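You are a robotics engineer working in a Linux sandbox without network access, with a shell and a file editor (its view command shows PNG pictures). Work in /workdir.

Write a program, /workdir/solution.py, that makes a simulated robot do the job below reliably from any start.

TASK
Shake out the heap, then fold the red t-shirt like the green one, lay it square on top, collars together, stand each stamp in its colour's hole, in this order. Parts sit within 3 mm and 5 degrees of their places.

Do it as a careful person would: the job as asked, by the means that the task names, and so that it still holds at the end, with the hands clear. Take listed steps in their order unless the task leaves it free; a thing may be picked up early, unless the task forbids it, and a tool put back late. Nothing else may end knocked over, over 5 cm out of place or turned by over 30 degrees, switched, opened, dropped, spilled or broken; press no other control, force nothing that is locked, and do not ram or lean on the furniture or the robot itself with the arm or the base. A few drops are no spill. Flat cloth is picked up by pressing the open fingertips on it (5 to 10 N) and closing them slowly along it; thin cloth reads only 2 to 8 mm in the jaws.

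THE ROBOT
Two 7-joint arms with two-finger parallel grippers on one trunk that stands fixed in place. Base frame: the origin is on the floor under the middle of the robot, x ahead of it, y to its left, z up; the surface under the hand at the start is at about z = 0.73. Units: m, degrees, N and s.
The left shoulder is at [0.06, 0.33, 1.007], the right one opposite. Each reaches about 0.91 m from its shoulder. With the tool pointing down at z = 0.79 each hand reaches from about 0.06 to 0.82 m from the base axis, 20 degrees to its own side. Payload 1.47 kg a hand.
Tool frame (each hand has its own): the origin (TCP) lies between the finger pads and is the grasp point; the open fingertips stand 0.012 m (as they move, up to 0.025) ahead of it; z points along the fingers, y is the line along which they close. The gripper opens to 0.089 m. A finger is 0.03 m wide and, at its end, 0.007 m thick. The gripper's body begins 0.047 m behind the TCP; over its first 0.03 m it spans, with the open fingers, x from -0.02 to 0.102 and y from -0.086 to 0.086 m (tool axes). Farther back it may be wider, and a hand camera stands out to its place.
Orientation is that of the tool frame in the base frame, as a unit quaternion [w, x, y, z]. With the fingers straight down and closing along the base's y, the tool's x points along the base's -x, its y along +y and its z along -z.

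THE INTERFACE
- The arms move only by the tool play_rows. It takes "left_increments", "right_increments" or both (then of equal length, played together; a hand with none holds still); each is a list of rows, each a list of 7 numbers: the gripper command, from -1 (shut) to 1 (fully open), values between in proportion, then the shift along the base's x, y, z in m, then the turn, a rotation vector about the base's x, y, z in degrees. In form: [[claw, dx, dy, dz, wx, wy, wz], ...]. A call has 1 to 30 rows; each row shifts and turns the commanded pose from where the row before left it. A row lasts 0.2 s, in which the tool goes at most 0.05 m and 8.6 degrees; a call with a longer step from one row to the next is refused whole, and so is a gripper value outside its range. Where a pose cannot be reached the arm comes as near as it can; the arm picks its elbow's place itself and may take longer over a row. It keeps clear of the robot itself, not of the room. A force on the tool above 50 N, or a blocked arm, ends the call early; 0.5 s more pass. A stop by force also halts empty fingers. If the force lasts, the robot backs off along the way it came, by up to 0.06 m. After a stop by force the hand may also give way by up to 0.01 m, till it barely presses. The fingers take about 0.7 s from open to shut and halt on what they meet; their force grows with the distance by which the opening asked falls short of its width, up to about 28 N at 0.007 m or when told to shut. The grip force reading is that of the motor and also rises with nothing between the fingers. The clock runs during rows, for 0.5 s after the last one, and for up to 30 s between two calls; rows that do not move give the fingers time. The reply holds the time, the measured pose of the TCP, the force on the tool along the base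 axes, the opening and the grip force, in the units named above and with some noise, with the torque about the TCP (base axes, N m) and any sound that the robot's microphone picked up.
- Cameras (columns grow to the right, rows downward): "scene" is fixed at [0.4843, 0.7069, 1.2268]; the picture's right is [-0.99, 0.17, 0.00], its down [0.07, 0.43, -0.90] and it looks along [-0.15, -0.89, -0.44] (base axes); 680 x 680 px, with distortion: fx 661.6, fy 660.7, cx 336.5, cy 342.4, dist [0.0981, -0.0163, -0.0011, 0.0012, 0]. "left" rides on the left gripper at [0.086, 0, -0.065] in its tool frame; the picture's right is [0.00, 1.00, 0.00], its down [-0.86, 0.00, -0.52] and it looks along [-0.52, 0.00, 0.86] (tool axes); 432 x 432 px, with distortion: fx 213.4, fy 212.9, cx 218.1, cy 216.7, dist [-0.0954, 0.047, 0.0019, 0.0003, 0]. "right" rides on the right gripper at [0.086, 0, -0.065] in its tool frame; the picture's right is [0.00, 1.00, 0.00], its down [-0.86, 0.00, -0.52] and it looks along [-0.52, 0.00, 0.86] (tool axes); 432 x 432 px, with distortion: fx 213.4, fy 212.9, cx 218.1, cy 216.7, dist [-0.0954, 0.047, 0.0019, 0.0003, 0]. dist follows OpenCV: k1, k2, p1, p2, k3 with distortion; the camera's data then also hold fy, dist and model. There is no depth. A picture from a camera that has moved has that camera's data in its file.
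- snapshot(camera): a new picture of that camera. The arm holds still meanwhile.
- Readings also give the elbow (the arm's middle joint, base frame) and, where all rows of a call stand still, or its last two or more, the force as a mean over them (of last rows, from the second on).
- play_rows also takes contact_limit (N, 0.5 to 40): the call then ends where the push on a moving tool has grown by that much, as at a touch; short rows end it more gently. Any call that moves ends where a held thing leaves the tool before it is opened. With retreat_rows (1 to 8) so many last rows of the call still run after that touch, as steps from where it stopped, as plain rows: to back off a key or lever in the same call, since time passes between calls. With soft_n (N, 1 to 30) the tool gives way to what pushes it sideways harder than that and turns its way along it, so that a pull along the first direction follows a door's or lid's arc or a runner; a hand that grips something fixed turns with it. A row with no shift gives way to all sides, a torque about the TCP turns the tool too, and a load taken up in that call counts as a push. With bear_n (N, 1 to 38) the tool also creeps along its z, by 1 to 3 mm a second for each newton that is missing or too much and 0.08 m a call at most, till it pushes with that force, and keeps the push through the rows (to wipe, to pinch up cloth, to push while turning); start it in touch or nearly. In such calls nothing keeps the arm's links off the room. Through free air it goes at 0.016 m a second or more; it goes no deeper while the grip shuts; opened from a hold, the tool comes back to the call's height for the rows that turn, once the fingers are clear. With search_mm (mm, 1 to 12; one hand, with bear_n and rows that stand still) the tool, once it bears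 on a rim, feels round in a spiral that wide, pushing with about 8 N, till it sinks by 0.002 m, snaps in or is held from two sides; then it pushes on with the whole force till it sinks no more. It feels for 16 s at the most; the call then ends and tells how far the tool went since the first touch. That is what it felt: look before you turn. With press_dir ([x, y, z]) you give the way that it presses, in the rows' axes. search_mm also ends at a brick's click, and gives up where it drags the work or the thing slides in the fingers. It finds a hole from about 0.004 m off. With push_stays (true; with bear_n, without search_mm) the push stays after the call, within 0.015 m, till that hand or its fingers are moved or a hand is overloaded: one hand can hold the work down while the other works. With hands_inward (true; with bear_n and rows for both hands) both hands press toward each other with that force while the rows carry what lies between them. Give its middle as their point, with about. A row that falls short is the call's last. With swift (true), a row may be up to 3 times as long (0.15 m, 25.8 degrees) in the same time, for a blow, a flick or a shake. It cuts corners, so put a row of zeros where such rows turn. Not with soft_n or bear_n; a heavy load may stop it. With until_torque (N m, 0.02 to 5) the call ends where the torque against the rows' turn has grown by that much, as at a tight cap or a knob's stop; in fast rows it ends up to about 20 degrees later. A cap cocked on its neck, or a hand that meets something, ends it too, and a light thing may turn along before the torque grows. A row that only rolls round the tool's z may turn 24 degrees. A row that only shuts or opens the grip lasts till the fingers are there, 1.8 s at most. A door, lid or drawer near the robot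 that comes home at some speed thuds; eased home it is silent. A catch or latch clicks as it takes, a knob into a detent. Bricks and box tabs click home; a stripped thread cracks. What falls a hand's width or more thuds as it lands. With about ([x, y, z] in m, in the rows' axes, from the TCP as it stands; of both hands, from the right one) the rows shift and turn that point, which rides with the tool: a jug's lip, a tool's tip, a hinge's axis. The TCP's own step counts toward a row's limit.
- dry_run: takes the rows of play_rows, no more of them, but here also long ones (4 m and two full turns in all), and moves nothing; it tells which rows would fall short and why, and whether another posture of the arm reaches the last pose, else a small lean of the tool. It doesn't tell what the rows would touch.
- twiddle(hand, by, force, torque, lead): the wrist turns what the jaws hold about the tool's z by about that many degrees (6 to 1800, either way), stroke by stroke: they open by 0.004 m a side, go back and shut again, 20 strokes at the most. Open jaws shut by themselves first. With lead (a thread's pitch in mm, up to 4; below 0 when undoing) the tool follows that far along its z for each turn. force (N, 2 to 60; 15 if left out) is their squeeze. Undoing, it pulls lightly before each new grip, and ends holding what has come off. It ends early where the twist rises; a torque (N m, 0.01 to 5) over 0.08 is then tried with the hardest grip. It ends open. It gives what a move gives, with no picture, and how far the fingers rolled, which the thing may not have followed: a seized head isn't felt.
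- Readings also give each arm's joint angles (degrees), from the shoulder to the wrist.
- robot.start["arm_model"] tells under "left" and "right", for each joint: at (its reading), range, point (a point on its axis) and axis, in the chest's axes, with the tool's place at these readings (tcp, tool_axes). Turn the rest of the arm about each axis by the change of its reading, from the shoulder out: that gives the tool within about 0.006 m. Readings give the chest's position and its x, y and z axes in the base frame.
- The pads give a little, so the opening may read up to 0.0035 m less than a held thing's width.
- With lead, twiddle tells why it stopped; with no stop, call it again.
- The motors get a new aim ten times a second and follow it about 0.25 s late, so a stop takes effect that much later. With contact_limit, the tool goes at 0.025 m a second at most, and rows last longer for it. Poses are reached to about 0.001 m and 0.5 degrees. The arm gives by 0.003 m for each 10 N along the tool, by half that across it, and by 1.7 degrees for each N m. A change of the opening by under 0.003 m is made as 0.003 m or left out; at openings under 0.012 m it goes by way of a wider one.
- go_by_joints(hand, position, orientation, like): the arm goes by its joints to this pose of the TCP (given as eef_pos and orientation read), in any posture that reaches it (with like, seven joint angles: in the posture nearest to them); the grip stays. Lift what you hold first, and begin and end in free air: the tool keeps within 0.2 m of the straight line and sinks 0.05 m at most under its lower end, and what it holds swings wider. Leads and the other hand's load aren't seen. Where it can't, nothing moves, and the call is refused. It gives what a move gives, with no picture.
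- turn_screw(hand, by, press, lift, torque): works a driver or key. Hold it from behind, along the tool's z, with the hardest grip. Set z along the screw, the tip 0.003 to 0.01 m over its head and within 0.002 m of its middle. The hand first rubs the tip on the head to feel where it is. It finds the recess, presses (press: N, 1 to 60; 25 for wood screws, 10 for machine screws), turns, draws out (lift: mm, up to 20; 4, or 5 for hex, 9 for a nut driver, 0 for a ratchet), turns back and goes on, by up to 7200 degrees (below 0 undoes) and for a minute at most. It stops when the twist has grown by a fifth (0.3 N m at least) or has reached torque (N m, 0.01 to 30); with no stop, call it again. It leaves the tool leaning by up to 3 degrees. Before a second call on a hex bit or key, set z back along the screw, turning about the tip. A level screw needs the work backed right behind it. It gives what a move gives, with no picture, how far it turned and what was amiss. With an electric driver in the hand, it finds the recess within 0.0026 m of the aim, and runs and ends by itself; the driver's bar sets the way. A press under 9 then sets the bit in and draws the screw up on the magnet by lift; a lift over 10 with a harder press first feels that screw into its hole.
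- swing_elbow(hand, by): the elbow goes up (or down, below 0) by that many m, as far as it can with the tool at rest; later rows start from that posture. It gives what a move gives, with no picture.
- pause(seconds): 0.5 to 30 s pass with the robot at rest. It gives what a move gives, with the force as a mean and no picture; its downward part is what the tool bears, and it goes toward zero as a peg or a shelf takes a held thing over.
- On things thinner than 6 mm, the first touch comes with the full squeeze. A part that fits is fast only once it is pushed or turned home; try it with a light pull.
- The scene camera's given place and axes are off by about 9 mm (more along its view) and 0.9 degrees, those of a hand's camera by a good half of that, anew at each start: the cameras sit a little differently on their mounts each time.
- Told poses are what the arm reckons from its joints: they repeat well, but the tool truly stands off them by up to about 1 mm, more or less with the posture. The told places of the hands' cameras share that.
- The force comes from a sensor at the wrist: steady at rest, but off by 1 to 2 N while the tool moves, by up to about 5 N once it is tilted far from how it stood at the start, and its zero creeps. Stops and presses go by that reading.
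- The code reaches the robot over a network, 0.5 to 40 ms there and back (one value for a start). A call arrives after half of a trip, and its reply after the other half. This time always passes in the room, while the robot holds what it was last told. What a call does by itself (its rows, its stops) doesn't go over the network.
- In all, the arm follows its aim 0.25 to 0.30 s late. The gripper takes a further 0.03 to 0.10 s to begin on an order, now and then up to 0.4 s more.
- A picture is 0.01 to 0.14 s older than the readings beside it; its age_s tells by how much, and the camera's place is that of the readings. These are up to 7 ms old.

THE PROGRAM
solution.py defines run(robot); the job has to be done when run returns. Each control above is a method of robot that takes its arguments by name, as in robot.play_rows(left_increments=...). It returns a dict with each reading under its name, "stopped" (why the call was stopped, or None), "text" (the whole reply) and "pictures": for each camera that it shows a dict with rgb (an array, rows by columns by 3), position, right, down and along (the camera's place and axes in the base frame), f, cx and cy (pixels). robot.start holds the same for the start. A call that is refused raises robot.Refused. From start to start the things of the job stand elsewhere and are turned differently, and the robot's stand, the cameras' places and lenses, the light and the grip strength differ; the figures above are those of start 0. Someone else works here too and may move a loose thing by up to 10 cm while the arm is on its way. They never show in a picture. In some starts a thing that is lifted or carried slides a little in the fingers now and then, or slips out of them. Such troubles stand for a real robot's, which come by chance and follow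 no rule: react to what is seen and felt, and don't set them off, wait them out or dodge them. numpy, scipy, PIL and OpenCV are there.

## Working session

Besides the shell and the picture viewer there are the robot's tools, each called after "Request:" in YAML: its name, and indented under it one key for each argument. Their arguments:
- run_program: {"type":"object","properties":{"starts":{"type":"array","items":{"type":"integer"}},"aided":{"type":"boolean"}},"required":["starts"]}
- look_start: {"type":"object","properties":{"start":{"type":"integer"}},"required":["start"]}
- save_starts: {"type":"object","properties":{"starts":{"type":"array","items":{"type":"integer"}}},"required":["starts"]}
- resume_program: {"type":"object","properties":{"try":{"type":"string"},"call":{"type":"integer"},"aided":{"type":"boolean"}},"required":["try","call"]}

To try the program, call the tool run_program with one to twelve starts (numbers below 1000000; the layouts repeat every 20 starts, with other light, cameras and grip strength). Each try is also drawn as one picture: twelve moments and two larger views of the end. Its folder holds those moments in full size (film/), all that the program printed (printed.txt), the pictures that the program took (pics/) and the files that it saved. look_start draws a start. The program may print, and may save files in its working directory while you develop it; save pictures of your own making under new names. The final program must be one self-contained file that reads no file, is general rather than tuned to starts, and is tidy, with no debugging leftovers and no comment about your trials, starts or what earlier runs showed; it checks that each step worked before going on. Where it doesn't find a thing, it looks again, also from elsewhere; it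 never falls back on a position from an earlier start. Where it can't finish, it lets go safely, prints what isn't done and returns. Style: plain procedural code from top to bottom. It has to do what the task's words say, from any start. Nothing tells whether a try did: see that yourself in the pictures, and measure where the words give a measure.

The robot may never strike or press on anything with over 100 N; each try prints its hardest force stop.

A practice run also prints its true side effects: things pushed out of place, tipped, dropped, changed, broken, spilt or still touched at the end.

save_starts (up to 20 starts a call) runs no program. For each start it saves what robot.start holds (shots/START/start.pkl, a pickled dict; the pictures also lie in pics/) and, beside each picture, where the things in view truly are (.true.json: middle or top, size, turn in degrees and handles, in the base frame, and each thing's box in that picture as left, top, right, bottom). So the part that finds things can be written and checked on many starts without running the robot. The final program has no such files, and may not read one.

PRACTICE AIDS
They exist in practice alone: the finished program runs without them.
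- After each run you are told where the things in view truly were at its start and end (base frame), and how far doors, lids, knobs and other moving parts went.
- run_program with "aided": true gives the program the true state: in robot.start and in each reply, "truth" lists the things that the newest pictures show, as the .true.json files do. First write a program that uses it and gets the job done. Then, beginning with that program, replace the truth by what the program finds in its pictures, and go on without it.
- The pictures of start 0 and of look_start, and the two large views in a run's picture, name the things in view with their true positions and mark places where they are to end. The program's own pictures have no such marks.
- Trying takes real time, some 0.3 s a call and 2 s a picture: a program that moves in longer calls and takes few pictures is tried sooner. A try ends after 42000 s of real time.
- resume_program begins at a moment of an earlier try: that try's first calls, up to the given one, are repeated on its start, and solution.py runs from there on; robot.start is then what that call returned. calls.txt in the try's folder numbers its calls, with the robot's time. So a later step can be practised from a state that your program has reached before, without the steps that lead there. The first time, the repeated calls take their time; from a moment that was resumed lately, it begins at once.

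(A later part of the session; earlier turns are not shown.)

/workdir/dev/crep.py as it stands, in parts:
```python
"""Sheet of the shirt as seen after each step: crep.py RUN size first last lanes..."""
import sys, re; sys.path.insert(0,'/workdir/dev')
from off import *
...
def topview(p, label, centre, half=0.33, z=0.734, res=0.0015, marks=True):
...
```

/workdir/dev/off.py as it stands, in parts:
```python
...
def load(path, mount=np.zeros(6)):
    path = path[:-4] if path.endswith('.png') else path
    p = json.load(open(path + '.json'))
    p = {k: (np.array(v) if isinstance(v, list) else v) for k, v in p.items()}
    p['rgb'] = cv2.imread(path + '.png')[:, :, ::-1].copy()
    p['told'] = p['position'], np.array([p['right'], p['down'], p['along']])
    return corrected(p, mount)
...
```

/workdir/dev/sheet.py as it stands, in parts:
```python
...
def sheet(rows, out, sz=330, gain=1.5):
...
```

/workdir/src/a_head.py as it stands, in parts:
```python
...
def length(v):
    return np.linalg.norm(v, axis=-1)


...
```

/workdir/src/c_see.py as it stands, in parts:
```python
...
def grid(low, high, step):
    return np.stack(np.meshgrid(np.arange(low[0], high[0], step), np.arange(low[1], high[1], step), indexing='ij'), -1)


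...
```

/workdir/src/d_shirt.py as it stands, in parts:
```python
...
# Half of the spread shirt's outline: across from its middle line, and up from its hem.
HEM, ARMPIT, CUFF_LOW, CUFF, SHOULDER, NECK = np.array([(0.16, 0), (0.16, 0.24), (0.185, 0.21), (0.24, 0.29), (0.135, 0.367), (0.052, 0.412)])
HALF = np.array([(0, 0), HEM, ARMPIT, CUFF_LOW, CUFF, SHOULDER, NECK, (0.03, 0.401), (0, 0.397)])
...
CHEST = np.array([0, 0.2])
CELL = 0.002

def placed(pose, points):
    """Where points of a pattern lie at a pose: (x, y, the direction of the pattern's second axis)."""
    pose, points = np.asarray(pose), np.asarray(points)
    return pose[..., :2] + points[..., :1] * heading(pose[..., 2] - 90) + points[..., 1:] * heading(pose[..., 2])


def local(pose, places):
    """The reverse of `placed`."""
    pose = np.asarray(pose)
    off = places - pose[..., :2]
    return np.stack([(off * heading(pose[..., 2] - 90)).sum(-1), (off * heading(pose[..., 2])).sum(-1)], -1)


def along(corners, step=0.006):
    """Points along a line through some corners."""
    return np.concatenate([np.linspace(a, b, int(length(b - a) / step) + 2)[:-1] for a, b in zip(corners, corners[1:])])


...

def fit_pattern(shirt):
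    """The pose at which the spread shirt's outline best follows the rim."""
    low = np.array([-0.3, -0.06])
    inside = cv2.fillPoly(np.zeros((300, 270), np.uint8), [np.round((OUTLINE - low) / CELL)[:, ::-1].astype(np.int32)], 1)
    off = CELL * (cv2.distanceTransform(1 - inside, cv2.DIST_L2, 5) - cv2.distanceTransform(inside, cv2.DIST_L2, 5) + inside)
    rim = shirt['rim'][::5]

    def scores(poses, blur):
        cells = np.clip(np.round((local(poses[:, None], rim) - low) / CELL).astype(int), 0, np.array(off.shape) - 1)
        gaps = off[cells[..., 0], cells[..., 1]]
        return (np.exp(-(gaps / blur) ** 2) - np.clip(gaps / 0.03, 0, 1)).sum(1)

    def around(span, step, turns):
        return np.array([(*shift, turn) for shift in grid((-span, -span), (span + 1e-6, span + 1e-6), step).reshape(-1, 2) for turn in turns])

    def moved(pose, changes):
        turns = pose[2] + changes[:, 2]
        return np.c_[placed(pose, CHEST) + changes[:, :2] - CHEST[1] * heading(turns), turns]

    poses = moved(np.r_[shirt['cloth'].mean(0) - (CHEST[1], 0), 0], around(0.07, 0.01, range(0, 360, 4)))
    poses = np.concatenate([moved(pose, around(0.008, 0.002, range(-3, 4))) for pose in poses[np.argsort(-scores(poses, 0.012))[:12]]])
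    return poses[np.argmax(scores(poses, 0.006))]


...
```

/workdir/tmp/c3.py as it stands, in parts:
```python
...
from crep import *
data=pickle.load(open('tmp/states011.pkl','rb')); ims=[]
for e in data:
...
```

View /workdir/tmp/a.png

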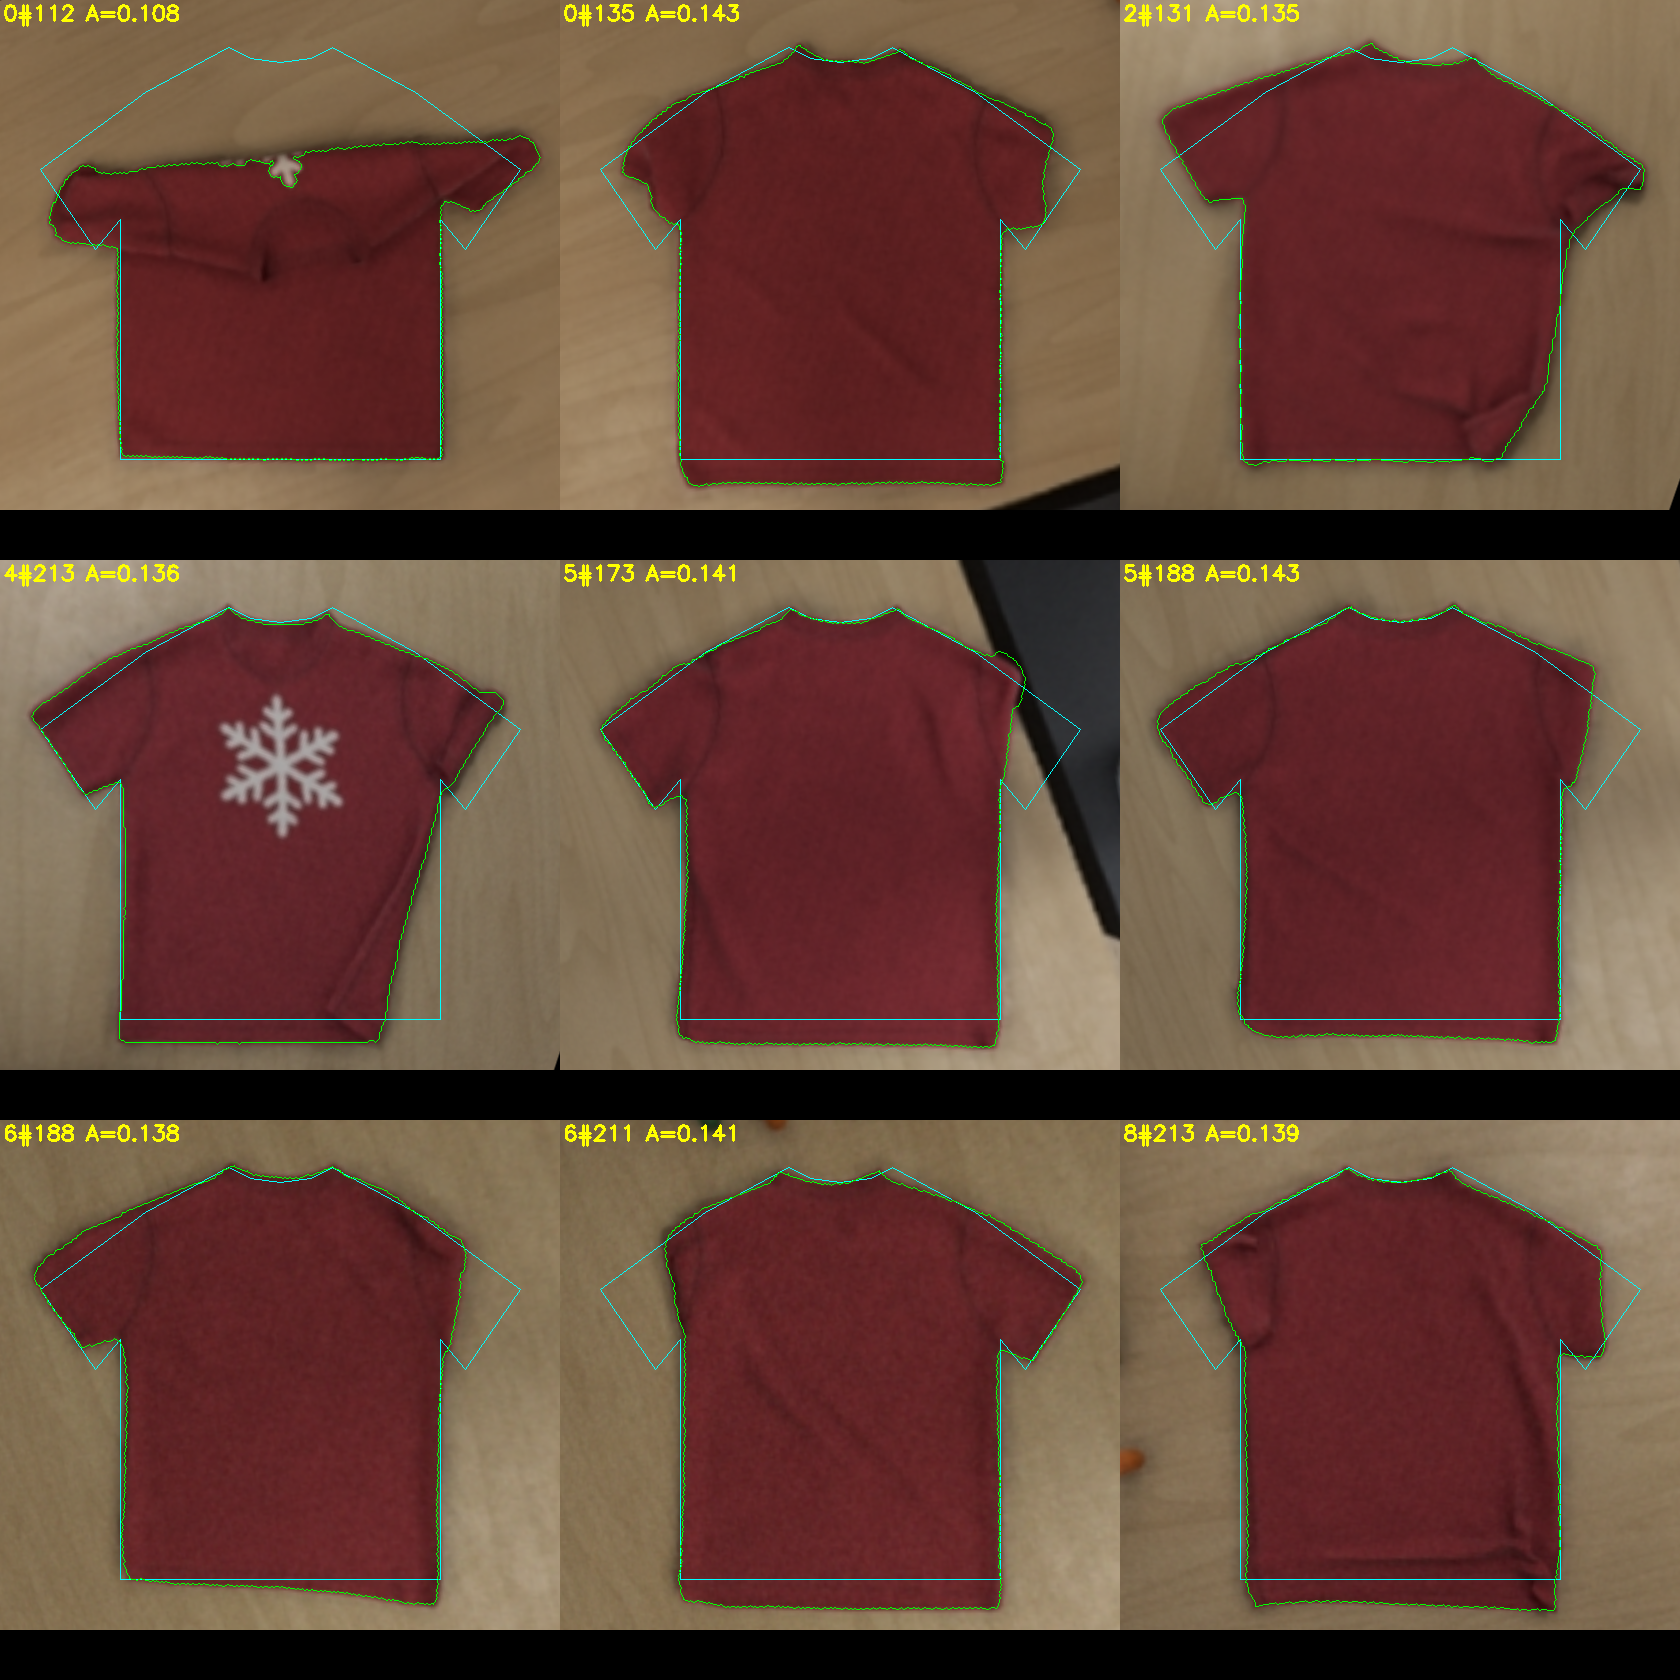

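```bash
cd /workdir; python3 - <<'E'
s=open('src/d_shirt.py').read()
a=s.index("HEM, ARMPIT, CUFF_LOW"); b=s.index("CELL = 0.002")
s=s[:a]+'''HEM, ARMPIT, CUFF_LOW, CUFF, SHOULDER, NECK = np.array([(0.16, 0), (0.158, 0.25), (0.189, 0.241), (0.243, 0.327), (0.135, 0.396), (0.052, 0.438)])
HALF = np.array([(0, 0), HEM, ARMPIT, CUFF_LOW, CUFF, SHOULDER, NECK, (0.03, 0.427), (0, 0.423)])
OUTLINE = np.r_[HALF, HALF[-2:0:-1] * (-1, 1)]
CHEST = np.array([0, 0.22])
'''+s[b:]
a=s.index("def fit_pattern")
s=s[:a]+'''def nudged(pose, pivot, span, step, turns):
    """Poses near a pose: a point of the pattern is shifted, and the pattern turned about it."""
    shifts = grid((-span, -span), (span + 1e-6, span + 1e-6), step).reshape(-1, 2)
    poses = np.array([(*(placed(pose, pivot) + shift), pose[2] + turn) for shift in shifts for turn in turns])
    return np.c_[placed(poses, -pivot), poses[:, 2]]


def distance_to(outline):
    """A function that tells how far places lie outside an outline (below 0: inside it)."""
    low = outline.min(0) - 0.1
    inside = np.zeros(grid(low, outline.max(0) + 0.1, CELL).shape[:2], np.uint8)
    cv2.fillPoly(inside, [np.round((outline - low) / CELL)[:, ::-1].astype(np.int32)], 1)
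    off = CELL * (cv2.distanceTransform(1 - inside, cv2.DIST_L2, 5) - cv2.distanceTransform(inside, cv2.DIST_L2, 5) + inside)
    return lambda places: map_coordinates(off, np.moveaxis((places - low) / CELL, -1, 0), order=0, mode='nearest')


def fit_pattern(shirt):
    """The pose at which the spread shirt's outline best follows the rim."""
    outside = distance_to(OUTLINE)

    def scores(poses, blur):
        gaps = outside(local(poses[:, None], shirt['rim'][::5]))
        return (np.exp(-(gaps / blur) ** 2) - np.clip(gaps / 0.03, 0, 1)).sum(1)

    poses = nudged(np.r_[shirt['cloth'].mean(0) - CHEST, 90], CHEST, 0.08, 0.01, range(0, 360, 4))
    poses = np.concatenate([nudged(pose, CHEST, 0.008, 0.002, range(-3, 4)) for pose in poses[np.argsort(-scores(poses, 0.012))[:12]]])
    return poses[np.argmax(scores(poses, 0.006))]


def fit_part(shirt, pose, corners):
    """Fits a stretch of the outline to the rim near where it should be; gives its pose and its misfit."""
    points, outside = along(np.array(corners)), distance_to(shirt['rim'])
    for span, step, turns in ((0.04, 0.004, range(-18, 19, 3)), (0.003, 0.001, range(-2, 3))):
        poses = nudged(pose, points.mean(0), span, step, turns)
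        misfits = np.sqrt(np.mean(outside(placed(poses[:, None], points)) ** 2, 1))
        pose = poses[np.argmin(misfits)]
    return pose, misfits.min()


def gap(shirt, pose, points):
    """How far points of the pattern lie from the shirt's rim, at the most."""
    return length(placed(pose, np.reshape(points, (-1, 1, 2))) - shirt['rim']).min(1).max()
'''
open('src/d_shirt.py','w').write(s)
E
cat > tmp/c4.py <<'E'
import sys; sys.path.insert(0,'/workdir/dev')
from crep import *
data=pickle.load(open('tmp/states011.pkl','rb')); ims=[]
CORNER=np.array([(0.04,0),HEM,(0.159,0.15)]); COLLAR=np.r_[[(0.12,0.404)],HALF[6:],HALF[-2:5:-1]*(-1,1),[(-0.12,0.404)]]
for e in data:
    sh=e['shirt']; A=len(sh['cloth'])*CELL**2
    if not eval(sys.argv[1]): continue
    t=time.time(); pose=fit_pattern(sh)
    im,pix=topview(e['p'],'%d#%d %s'%(e['k'],e['n'],e['lab'][:4]),sh['cloth'].mean(0),0.3)
    cv2.polylines(im,[pix(placed(pose,OUTLINE))],True,(160,160,160))
    for c in (CORNER,CORNER*(-1,1),COLLAR):
        q,m=fit_part(sh,pose,c); cv2.polylines(im,[pix(placed(q,c))],False,(0,255,0) if m<0.003 else (0,200,255) if m<0.005 else (255,0,255),1)
        cv2.putText(im,'%.1f'%(m*1000),tuple(pix(placed(q,c.mean(0)[None]*0.8+0.2*CHEST))[0]-(20,0)),0,0.7,(255,255,255),2)
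    share=np.mean(np.abs(distance_to(OUTLINE)(local(pose,sh['rim'])))<0.008)
    cv2.putText(im,'A=%.3f s=%.2f p=%d'%(A,share,len(sh['print'])),(3,390),0,0.8,(0,255,255),2); ims.append(im)
print(len(ims),time.time()-t)
sheet([ims[i:i+6] for i in range(0,len(ims),6)],'tmp/a.png',320)
E
python3 tmp/c4.py "e['lab'] in ('diagonal','corner') or (e['k']==10 and e['lab']=='side')"
```

```text
31 1.0879158973693848
```

View /workdir/tmp/a.png

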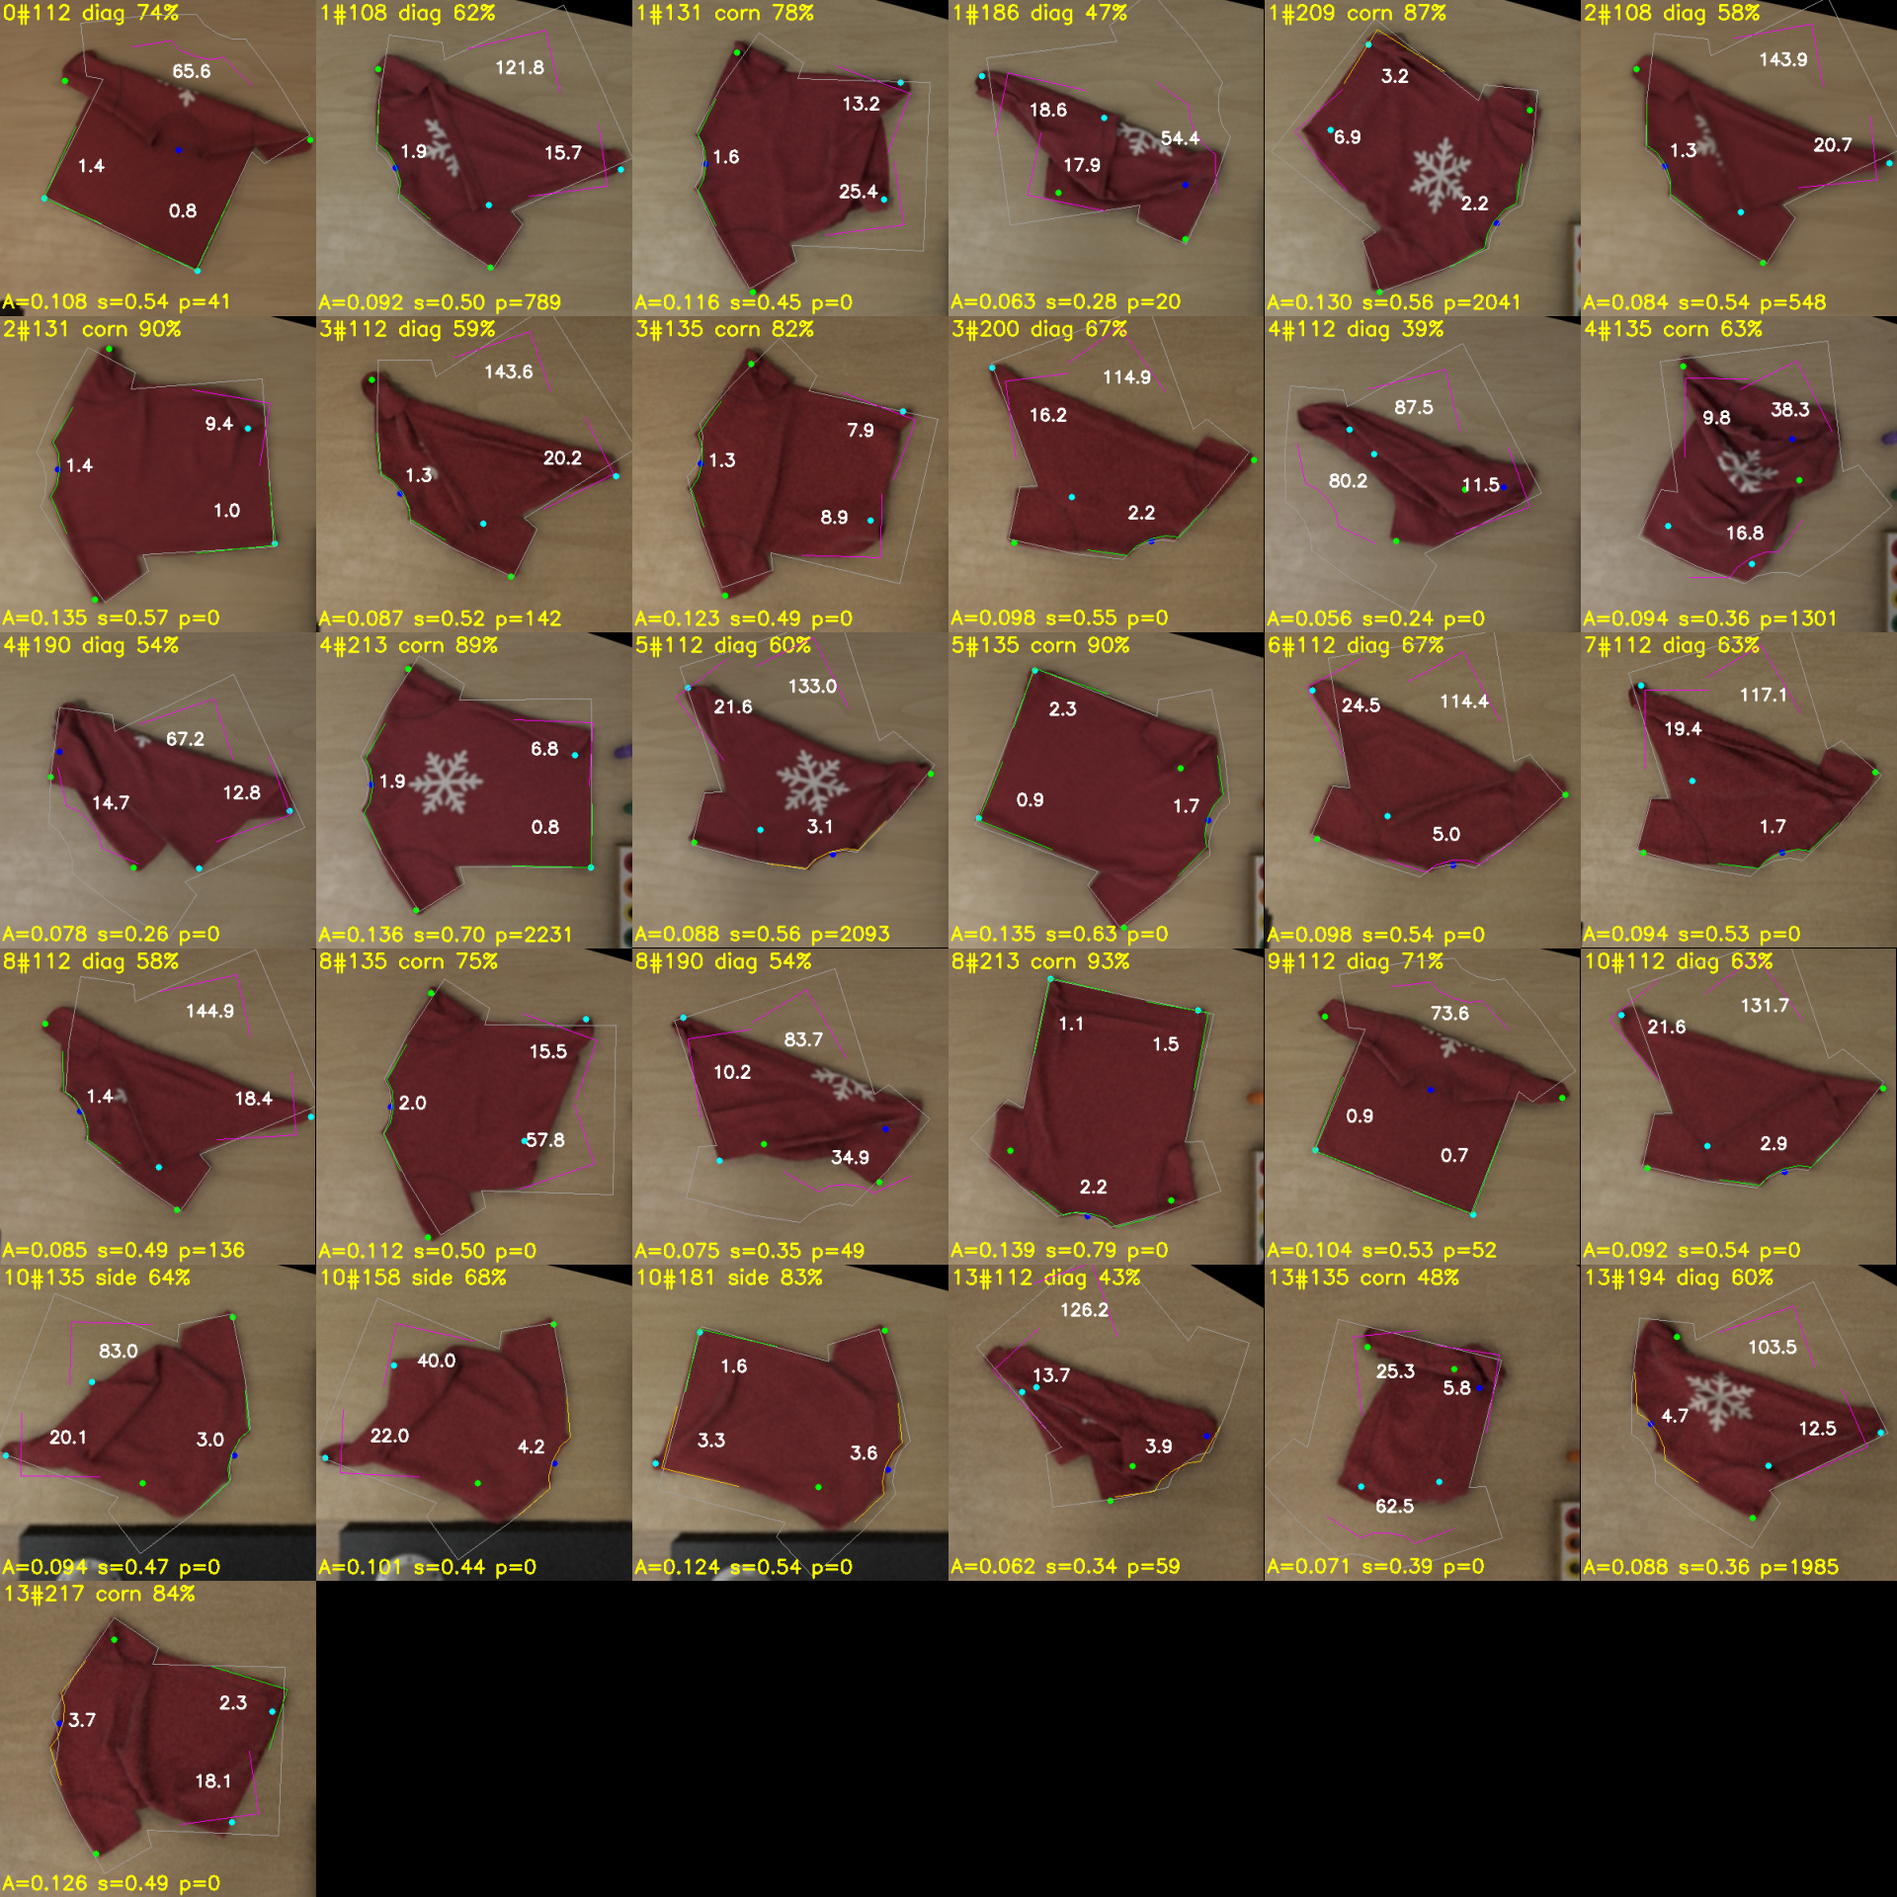

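```bash
cd /workdir; cat > tmp/c5.py <<'E'
import sys; sys.path.insert(0,'/workdir/dev')
from crep import *
data=pickle.load(open('tmp/states%s.pkl'%sys.argv[1],'rb')); ims=[]
for k in sorted({e['k'] for e in data}):
    for e in [e for e in data if e['k']==k][:4]:
        ims.append(topview(e['p'],'%d#%d %s'%(e['k'],e['n'],e['lab'][:4]),e['shirt']['cloth'].mean(0),0.3)[0])
sheet([ims[i:i+8] for i in range(0,len(ims),8)],'tmp/a.png',240)
E
python3 tmp/c5.py 011; for k in 1 8 10 2; do echo == $k; grep -E '\* (stamps |depth|set down|close look|sight in)|left the tool|thud' runs/011_start$k/log.txt | sed -E 's/array//g; s/ +/ /g' | cut -c1-170 | head -34; done
```

```text
== 1
 * stamps ['purple', 'blue', 'green', 'yellow', 'orange', 'red'] {'purple': (([ 0.5729, -0.2784]), ([0., 0., 1.])), 'blue': (([ 0.6699, -0.327 ]), ([0., 0., 1.])), 'green
 * sight in 0.0063 [([ 0.39 , -0.1276]), ([ 0.3887, -0.1278])]
 * close look (([ 0.5738, -0.2785]), ([0., 0., 1.]))
 > stopped in row 13 (right hand): the held thing left the tool; the commanded pose is now the measured one
 * stamps ['purple', 'blue', 'green', 'yellow', 'orange', 'red'] {'purple': (([ 0.5624, -0.0561]), ([0., 0., 1.])), 'blue': (([ 0.6691, -0.3271]), ([0., 0., 1.])), 'green
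 * close look (([ 0.5658, -0.055 ]), ([0., 0., 1.]))
 * depth -0.0006
 * close look (([ 0.6701, -0.3256]), ([0., 0., 1.]))
 * depth -0.0003
 * close look (([ 0.6469, -0.1802]), ([0., 0., 1.]))
 * depth -0.0002
 * close look (([ 0.6106, -0.409 ]), ([0., 0., 1.]))
 > stopped in row 12 (right hand): the held thing left the tool; the commanded pose is now the measured one
 * stamps ['yellow', 'orange', 'red'] {'yellow': (([ 0.6162, -0.234 ]), ([ 0.4179, -0.9085, -0. ])), 'orange': (([ 0.5947, -0.1777]), ([0., 0., 1.])), 'red': (([ 0.6729, 
 * close look (([ 0.5955, -0.1801]), ([0., 0., 1.]))
 * depth 0.0175
 * depth 0.0024
 * stamps ['yellow', 'red'] {'yellow': (([ 0.6162, -0.2339]), ([ 0.4099, -0.9121, -0. ])), 'red': (([ 0.6727, -0.1373]), ([0., 0., 1.]))}
 * close look (([ 0.6736, -0.1377]), ([0., 0., 1.]))
 * depth -0.0006
 * close look (([ 0.6163, -0.2334]), ([ 0.4159, -0.9094, -0. ]))
 > heard: thud
 > stopped in row 5 (right hand): the held thing left the tool; the commanded pose is now the measured one
 * stamps ['yellow'] {'yellow': (([ 0.6103, -0.2241]), ([ 0.4117, -0.9113, -0. ]))}
 * close look (([ 0.6104, -0.2234]), ([ 0.4073, -0.9133, -0. ]))
 * set down 0.0014
 * stamps ['yellow'] {'yellow': (([0.4862, 0.0298]), ([-0.2367, -0.9716, -0. ]))}
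 * close look (([0.4859, 0.0293]), ([-0.2257, -0.9742, -0. ]))
 * set down 0.0035
 * stamps ['yellow'] {'yellow': (([0.4083, 0.0274]), ([0., 0., 1.]))}
 * close look (([0.3938, 0.0399]), ([-0.9105, 0.4135, 0. ]))
 * stamps ['yellow'] {'yellow': (([0.4086, 0.0276]), ([0., 0., 1.]))}
 * close look (([0.394 , 0.0403]), ([-0.9049, 0.4256, 0. ]))
 * stamps ['yellow'] {'yellow': (([0.4086, 0.0279]), ([0., 0., 1.]))}
== 8
 * stamps ['purple', 'blue', 'green', 'yellow', 'orange', 'red'] {'purple': (([ 0.568 , -0.1705]), ([0., 0., 1.])), 'blue': (([ 0.5585, -0.2749]), ([0., 0., 1.])), 'green
 * sight in 0.0059 [([ 0.3917, -0.129 ]), ([ 0.3902, -0.1286])]
 * close look (([ 0.5701, -0.1733]), ([0., 0., 1.]))
 * depth 0.0167
 * depth -0.0009
 * stamps ['blue', 'green', 'yellow', 'orange', 'red'] {'blue': (([ 0.5575, -0.2749]), ([0., 0., 1.])), 'green': (([ 0.6676, -0.2267]), ([0., 0., 1.])), 'yellow': (([ 0.6
 * close look (([ 0.5487, -0.2786]), ([0., 0., 1.]))
 * depth 0.0193
 * depth 0.0186
 * stamps ['blue', 'green', 'yellow', 'orange', 'red'] {'blue': (([ 0.5541, -0.2728]), ([0., 0., 1.])), 'green': (([ 0.6677, -0.2266]), ([0., 0., 1.])), 'yellow': (([ 0.6
 * close look (([ 0.55 , -0.2753]), ([0., 0., 1.]))
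 > stopped in row 10 (right hand): the held thing left the tool; the commanded pose is now the measured one
 * stamps ['blue', 'green', 'yellow', 'orange', 'red'] {'blue': (([ 0.5717, -0.0904]), ([0.5511, 0.8344, 0. ])), 'green': (([ 0.6675, -0.2268]), ([0., 0., 1.])), 'yellow'
 * close look (([ 0.6685, -0.2264]), ([0., 0., 1.]))
 > stopped in row 5 (right hand): the held thing left the tool; the commanded pose is now the measured one
 * stamps ['blue', 'green', 'yellow', 'orange', 'red'] {'blue': (([ 0.5715, -0.0903]), ([0.548 , 0.8365, 0. ])), 'green': (([ 0.6716, -0.1907]), ([0.0413, 0.9991, 0. ])),
 * close look (([ 0.6244, -0.3866]), ([0., 0., 1.]))
 * depth -0.0007
 * close look (([ 0.6134, -0.1085]), ([0., 0., 1.]))
 * depth 0.0177
 * depth 0.0003
 * stamps ['blue', 'green', 'red'] {'blue': (([ 0.5719, -0.0906]), ([0.5505, 0.8348, 0. ])), 'green': (([ 0.6715, -0.1908]), ([0.0428, 0.9991, 0. ])), 'red': (([ 0.5978, 
 * close look (([ 0.5986, -0.2642]), ([0., 0., 1.]))
 * depth -0.0007
 * close look (([ 0.5715, -0.0913]), ([0.5606, 0.8281, 0. ]))
 * set down 0.0029
 * stamps ['blue', 'green'] {'blue': (([0.5005, 0.023 ]), ([-0.4251, -0.9051, -0. ])), 'green': (([ 0.6715, -0.1908]), ([0.0422, 0.9991, 0. ]))}
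 * close look (([0.501 , 0.0221]), ([-0.4232, -0.906 , -0. ]))
 * set down 0.0003
 * stamps ['blue', 'green'] {'blue': (([0.4088, 0.0328]), ([0., 0., 1.])), 'green': (([ 0.6715, -0.1908]), ([0.0468, 0.9989, 0. ]))}
 * close look (([ 0.672 , -0.1867]), ([0.0424, 0.9991, 0. ]))
 * set down 0.0015
 * stamps ['blue', 'green'] {'blue': (([0.4086, 0.0328]), ([0., 0., 1.])), 'green': (([0.5114, 0.0248]), ([-0.4511, -0.8925, -0. ]))}
 * close look (([0.512 , 0.0243]), ([-0.4472, -0.8944, -0. ]))
== 10
 * stamps ['purple', 'blue', 'green', 'yellow', 'orange', 'red'] {'purple': (([ 0.5683, -0.1889]), ([0., 0., 1.])), 'blue': (([ 0.5472, -0.3138]), ([0., 0., 1.])), 'green
 * sight in 0.0061 [([ 0.389 , -0.1292]), ([ 0.3886, -0.1291])]
 * close look (([ 0.5716, -0.1931]), ([0., 0., 1.]))
 > stopped in row 7 (right hand): the held thing left the tool; the commanded pose is now the measured one
 * stamps ['purple', 'blue', 'green', 'yellow', 'orange', 'red'] {'purple': (([ 0.5754, -0.1702]), ([ 0.2662, -0.9639, -0. ])), 'blue': (([ 0.5472, -0.3139]), ([0., 0., 1
 * close look (([ 0.5519, -0.3105]), ([0., 0., 1.]))
 * depth 0.0175
 * depth -0.0001
 * stamps ['purple', 'green', 'yellow', 'orange', 'red'] {'purple': (([ 0.5755, -0.1705]), ([ 0.2789, -0.9603, -0. ])), 'green': (([ 0.6281, -0.1561]), ([0., 0., 1.])), '
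 * close look (([ 0.6308, -0.1555]), ([0., 0., 1.]))
 * depth 0.0056
 * depth 0.0056
 * stamps ['purple', 'yellow', 'orange', 'red'] {'purple': (([ 0.5758, -0.1705]), ([ 0.2732, -0.9619, -0. ])), 'yellow': (([ 0.6712, -0.378 ]), ([0., 0., 1.])), 'orange':
 * close look (([ 0.6726, -0.3771]), ([0., 0., 1.]))
 * depth 0.0003
 * close look (([ 0.6845, -0.1529]), ([0., 0., 1.]))
 > stopped in row 6 (right hand): the held thing left the tool; the commanded pose is now the measured one
 * stamps ['purple', 'orange', 'red'] {'purple': (([ 0.5755, -0.17 ]), ([ 0.2707, -0.9627, -0. ])), 'orange': (([ 0.7037, -0.1837]), ([ 0.5913, -0.8065, -0. ])), 'red': (
 * close look (([ 0.6143, -0.2244]), ([0., 0., 1.]))
 * depth 0.0155
 * depth 0.0004
 * stamps ['purple', 'orange'] {'purple': (([ 0.5756, -0.1702]), ([ 0.2746, -0.9616, -0. ])), 'orange': (([ 0.7038, -0.1835]), ([ 0.5925, -0.8055, -0. ]))}
 * close look (([ 0.5768, -0.1727]), ([ 0.2625, -0.9649, -0. ]))
 * set down -0.0002
 * stamps ['purple', 'orange'] {'purple': (([0.5006, 0.0274]), ([-0.4197, -0.9077, -0. ])), 'orange': (([ 0.7038, -0.1834]), ([ 0.5921, -0.8058, -0. ]))}
 * close look (([0.5 , 0.0268]), ([-0.4145, -0.91 , -0. ]))
 * set down -0.0004
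 * stamps ['purple', 'orange'] {'purple': (([0.4033, 0.0306]), ([0., 0., 1.])), 'orange': (([ 0.7037, -0.1834]), ([ 0.5916, -0.8063, -0. ]))}
 * close look (([0.4036, 0.0306]), ([0., 0., 1.]))
 * depth 0.0175
 * depth -0.0002
 * stamps ['orange'] {'orange': (([ 0.7039, -0.1836]), ([ 0.5909, -0.8067, -0. ]))}
 * close look (([ 0.7061, -0.1854]), ([ 0.5962, -0.8029, -0. ]))
 * set down 0.0007
== 2
 * stamps ['purple', 'blue', 'green', 'yellow', 'orange', 'red'] {'purple': (([ 0.6071, -0.1271]), ([0., 0., 1.])), 'blue': (([ 0.5773, -0.3452]), ([0., 0., 1.])), 'green
 * sight in 0.0061 [([ 0.3898, -0.1283]), ([ 0.3887, -0.1285])]
 * close look (([ 0.6093, -0.1299]), ([0., 0., 1.]))
 * depth 0.0167
 * depth 0.0
 * stamps ['blue', 'green', 'yellow', 'orange', 'red'] {'blue': (([ 0.5769, -0.3451]), ([0., 0., 1.])), 'green': (([ 0.5962, -0.2268]), ([0., 0., 1.])), 'yellow': (([ 0.6
 * close look (([ 0.5794, -0.3459]), ([0., 0., 1.]))
 * depth -0.0002
 * close look (([ 0.5977, -0.2279]), ([0., 0., 1.]))
 * depth 0.0
 * close look (([ 0.6597, -0.2941]), ([0., 0., 1.]))
 * depth 0.018
 * depth 0.0002
 * stamps ['orange', 'red'] {'orange': (([ 0.6844, -0.1576]), ([0., 0., 1.])), 'red': (([ 0.6438, -0.2417]), ([0., 0., 1.]))}
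 * close look (([ 0.6857, -0.1574]), ([0., 0., 1.]))
 * depth 0.0002
 * close look (([ 0.644, -0.242]), ([0., 0., 1.]))
 * depth 0.0001
 * stamps [] {}
```

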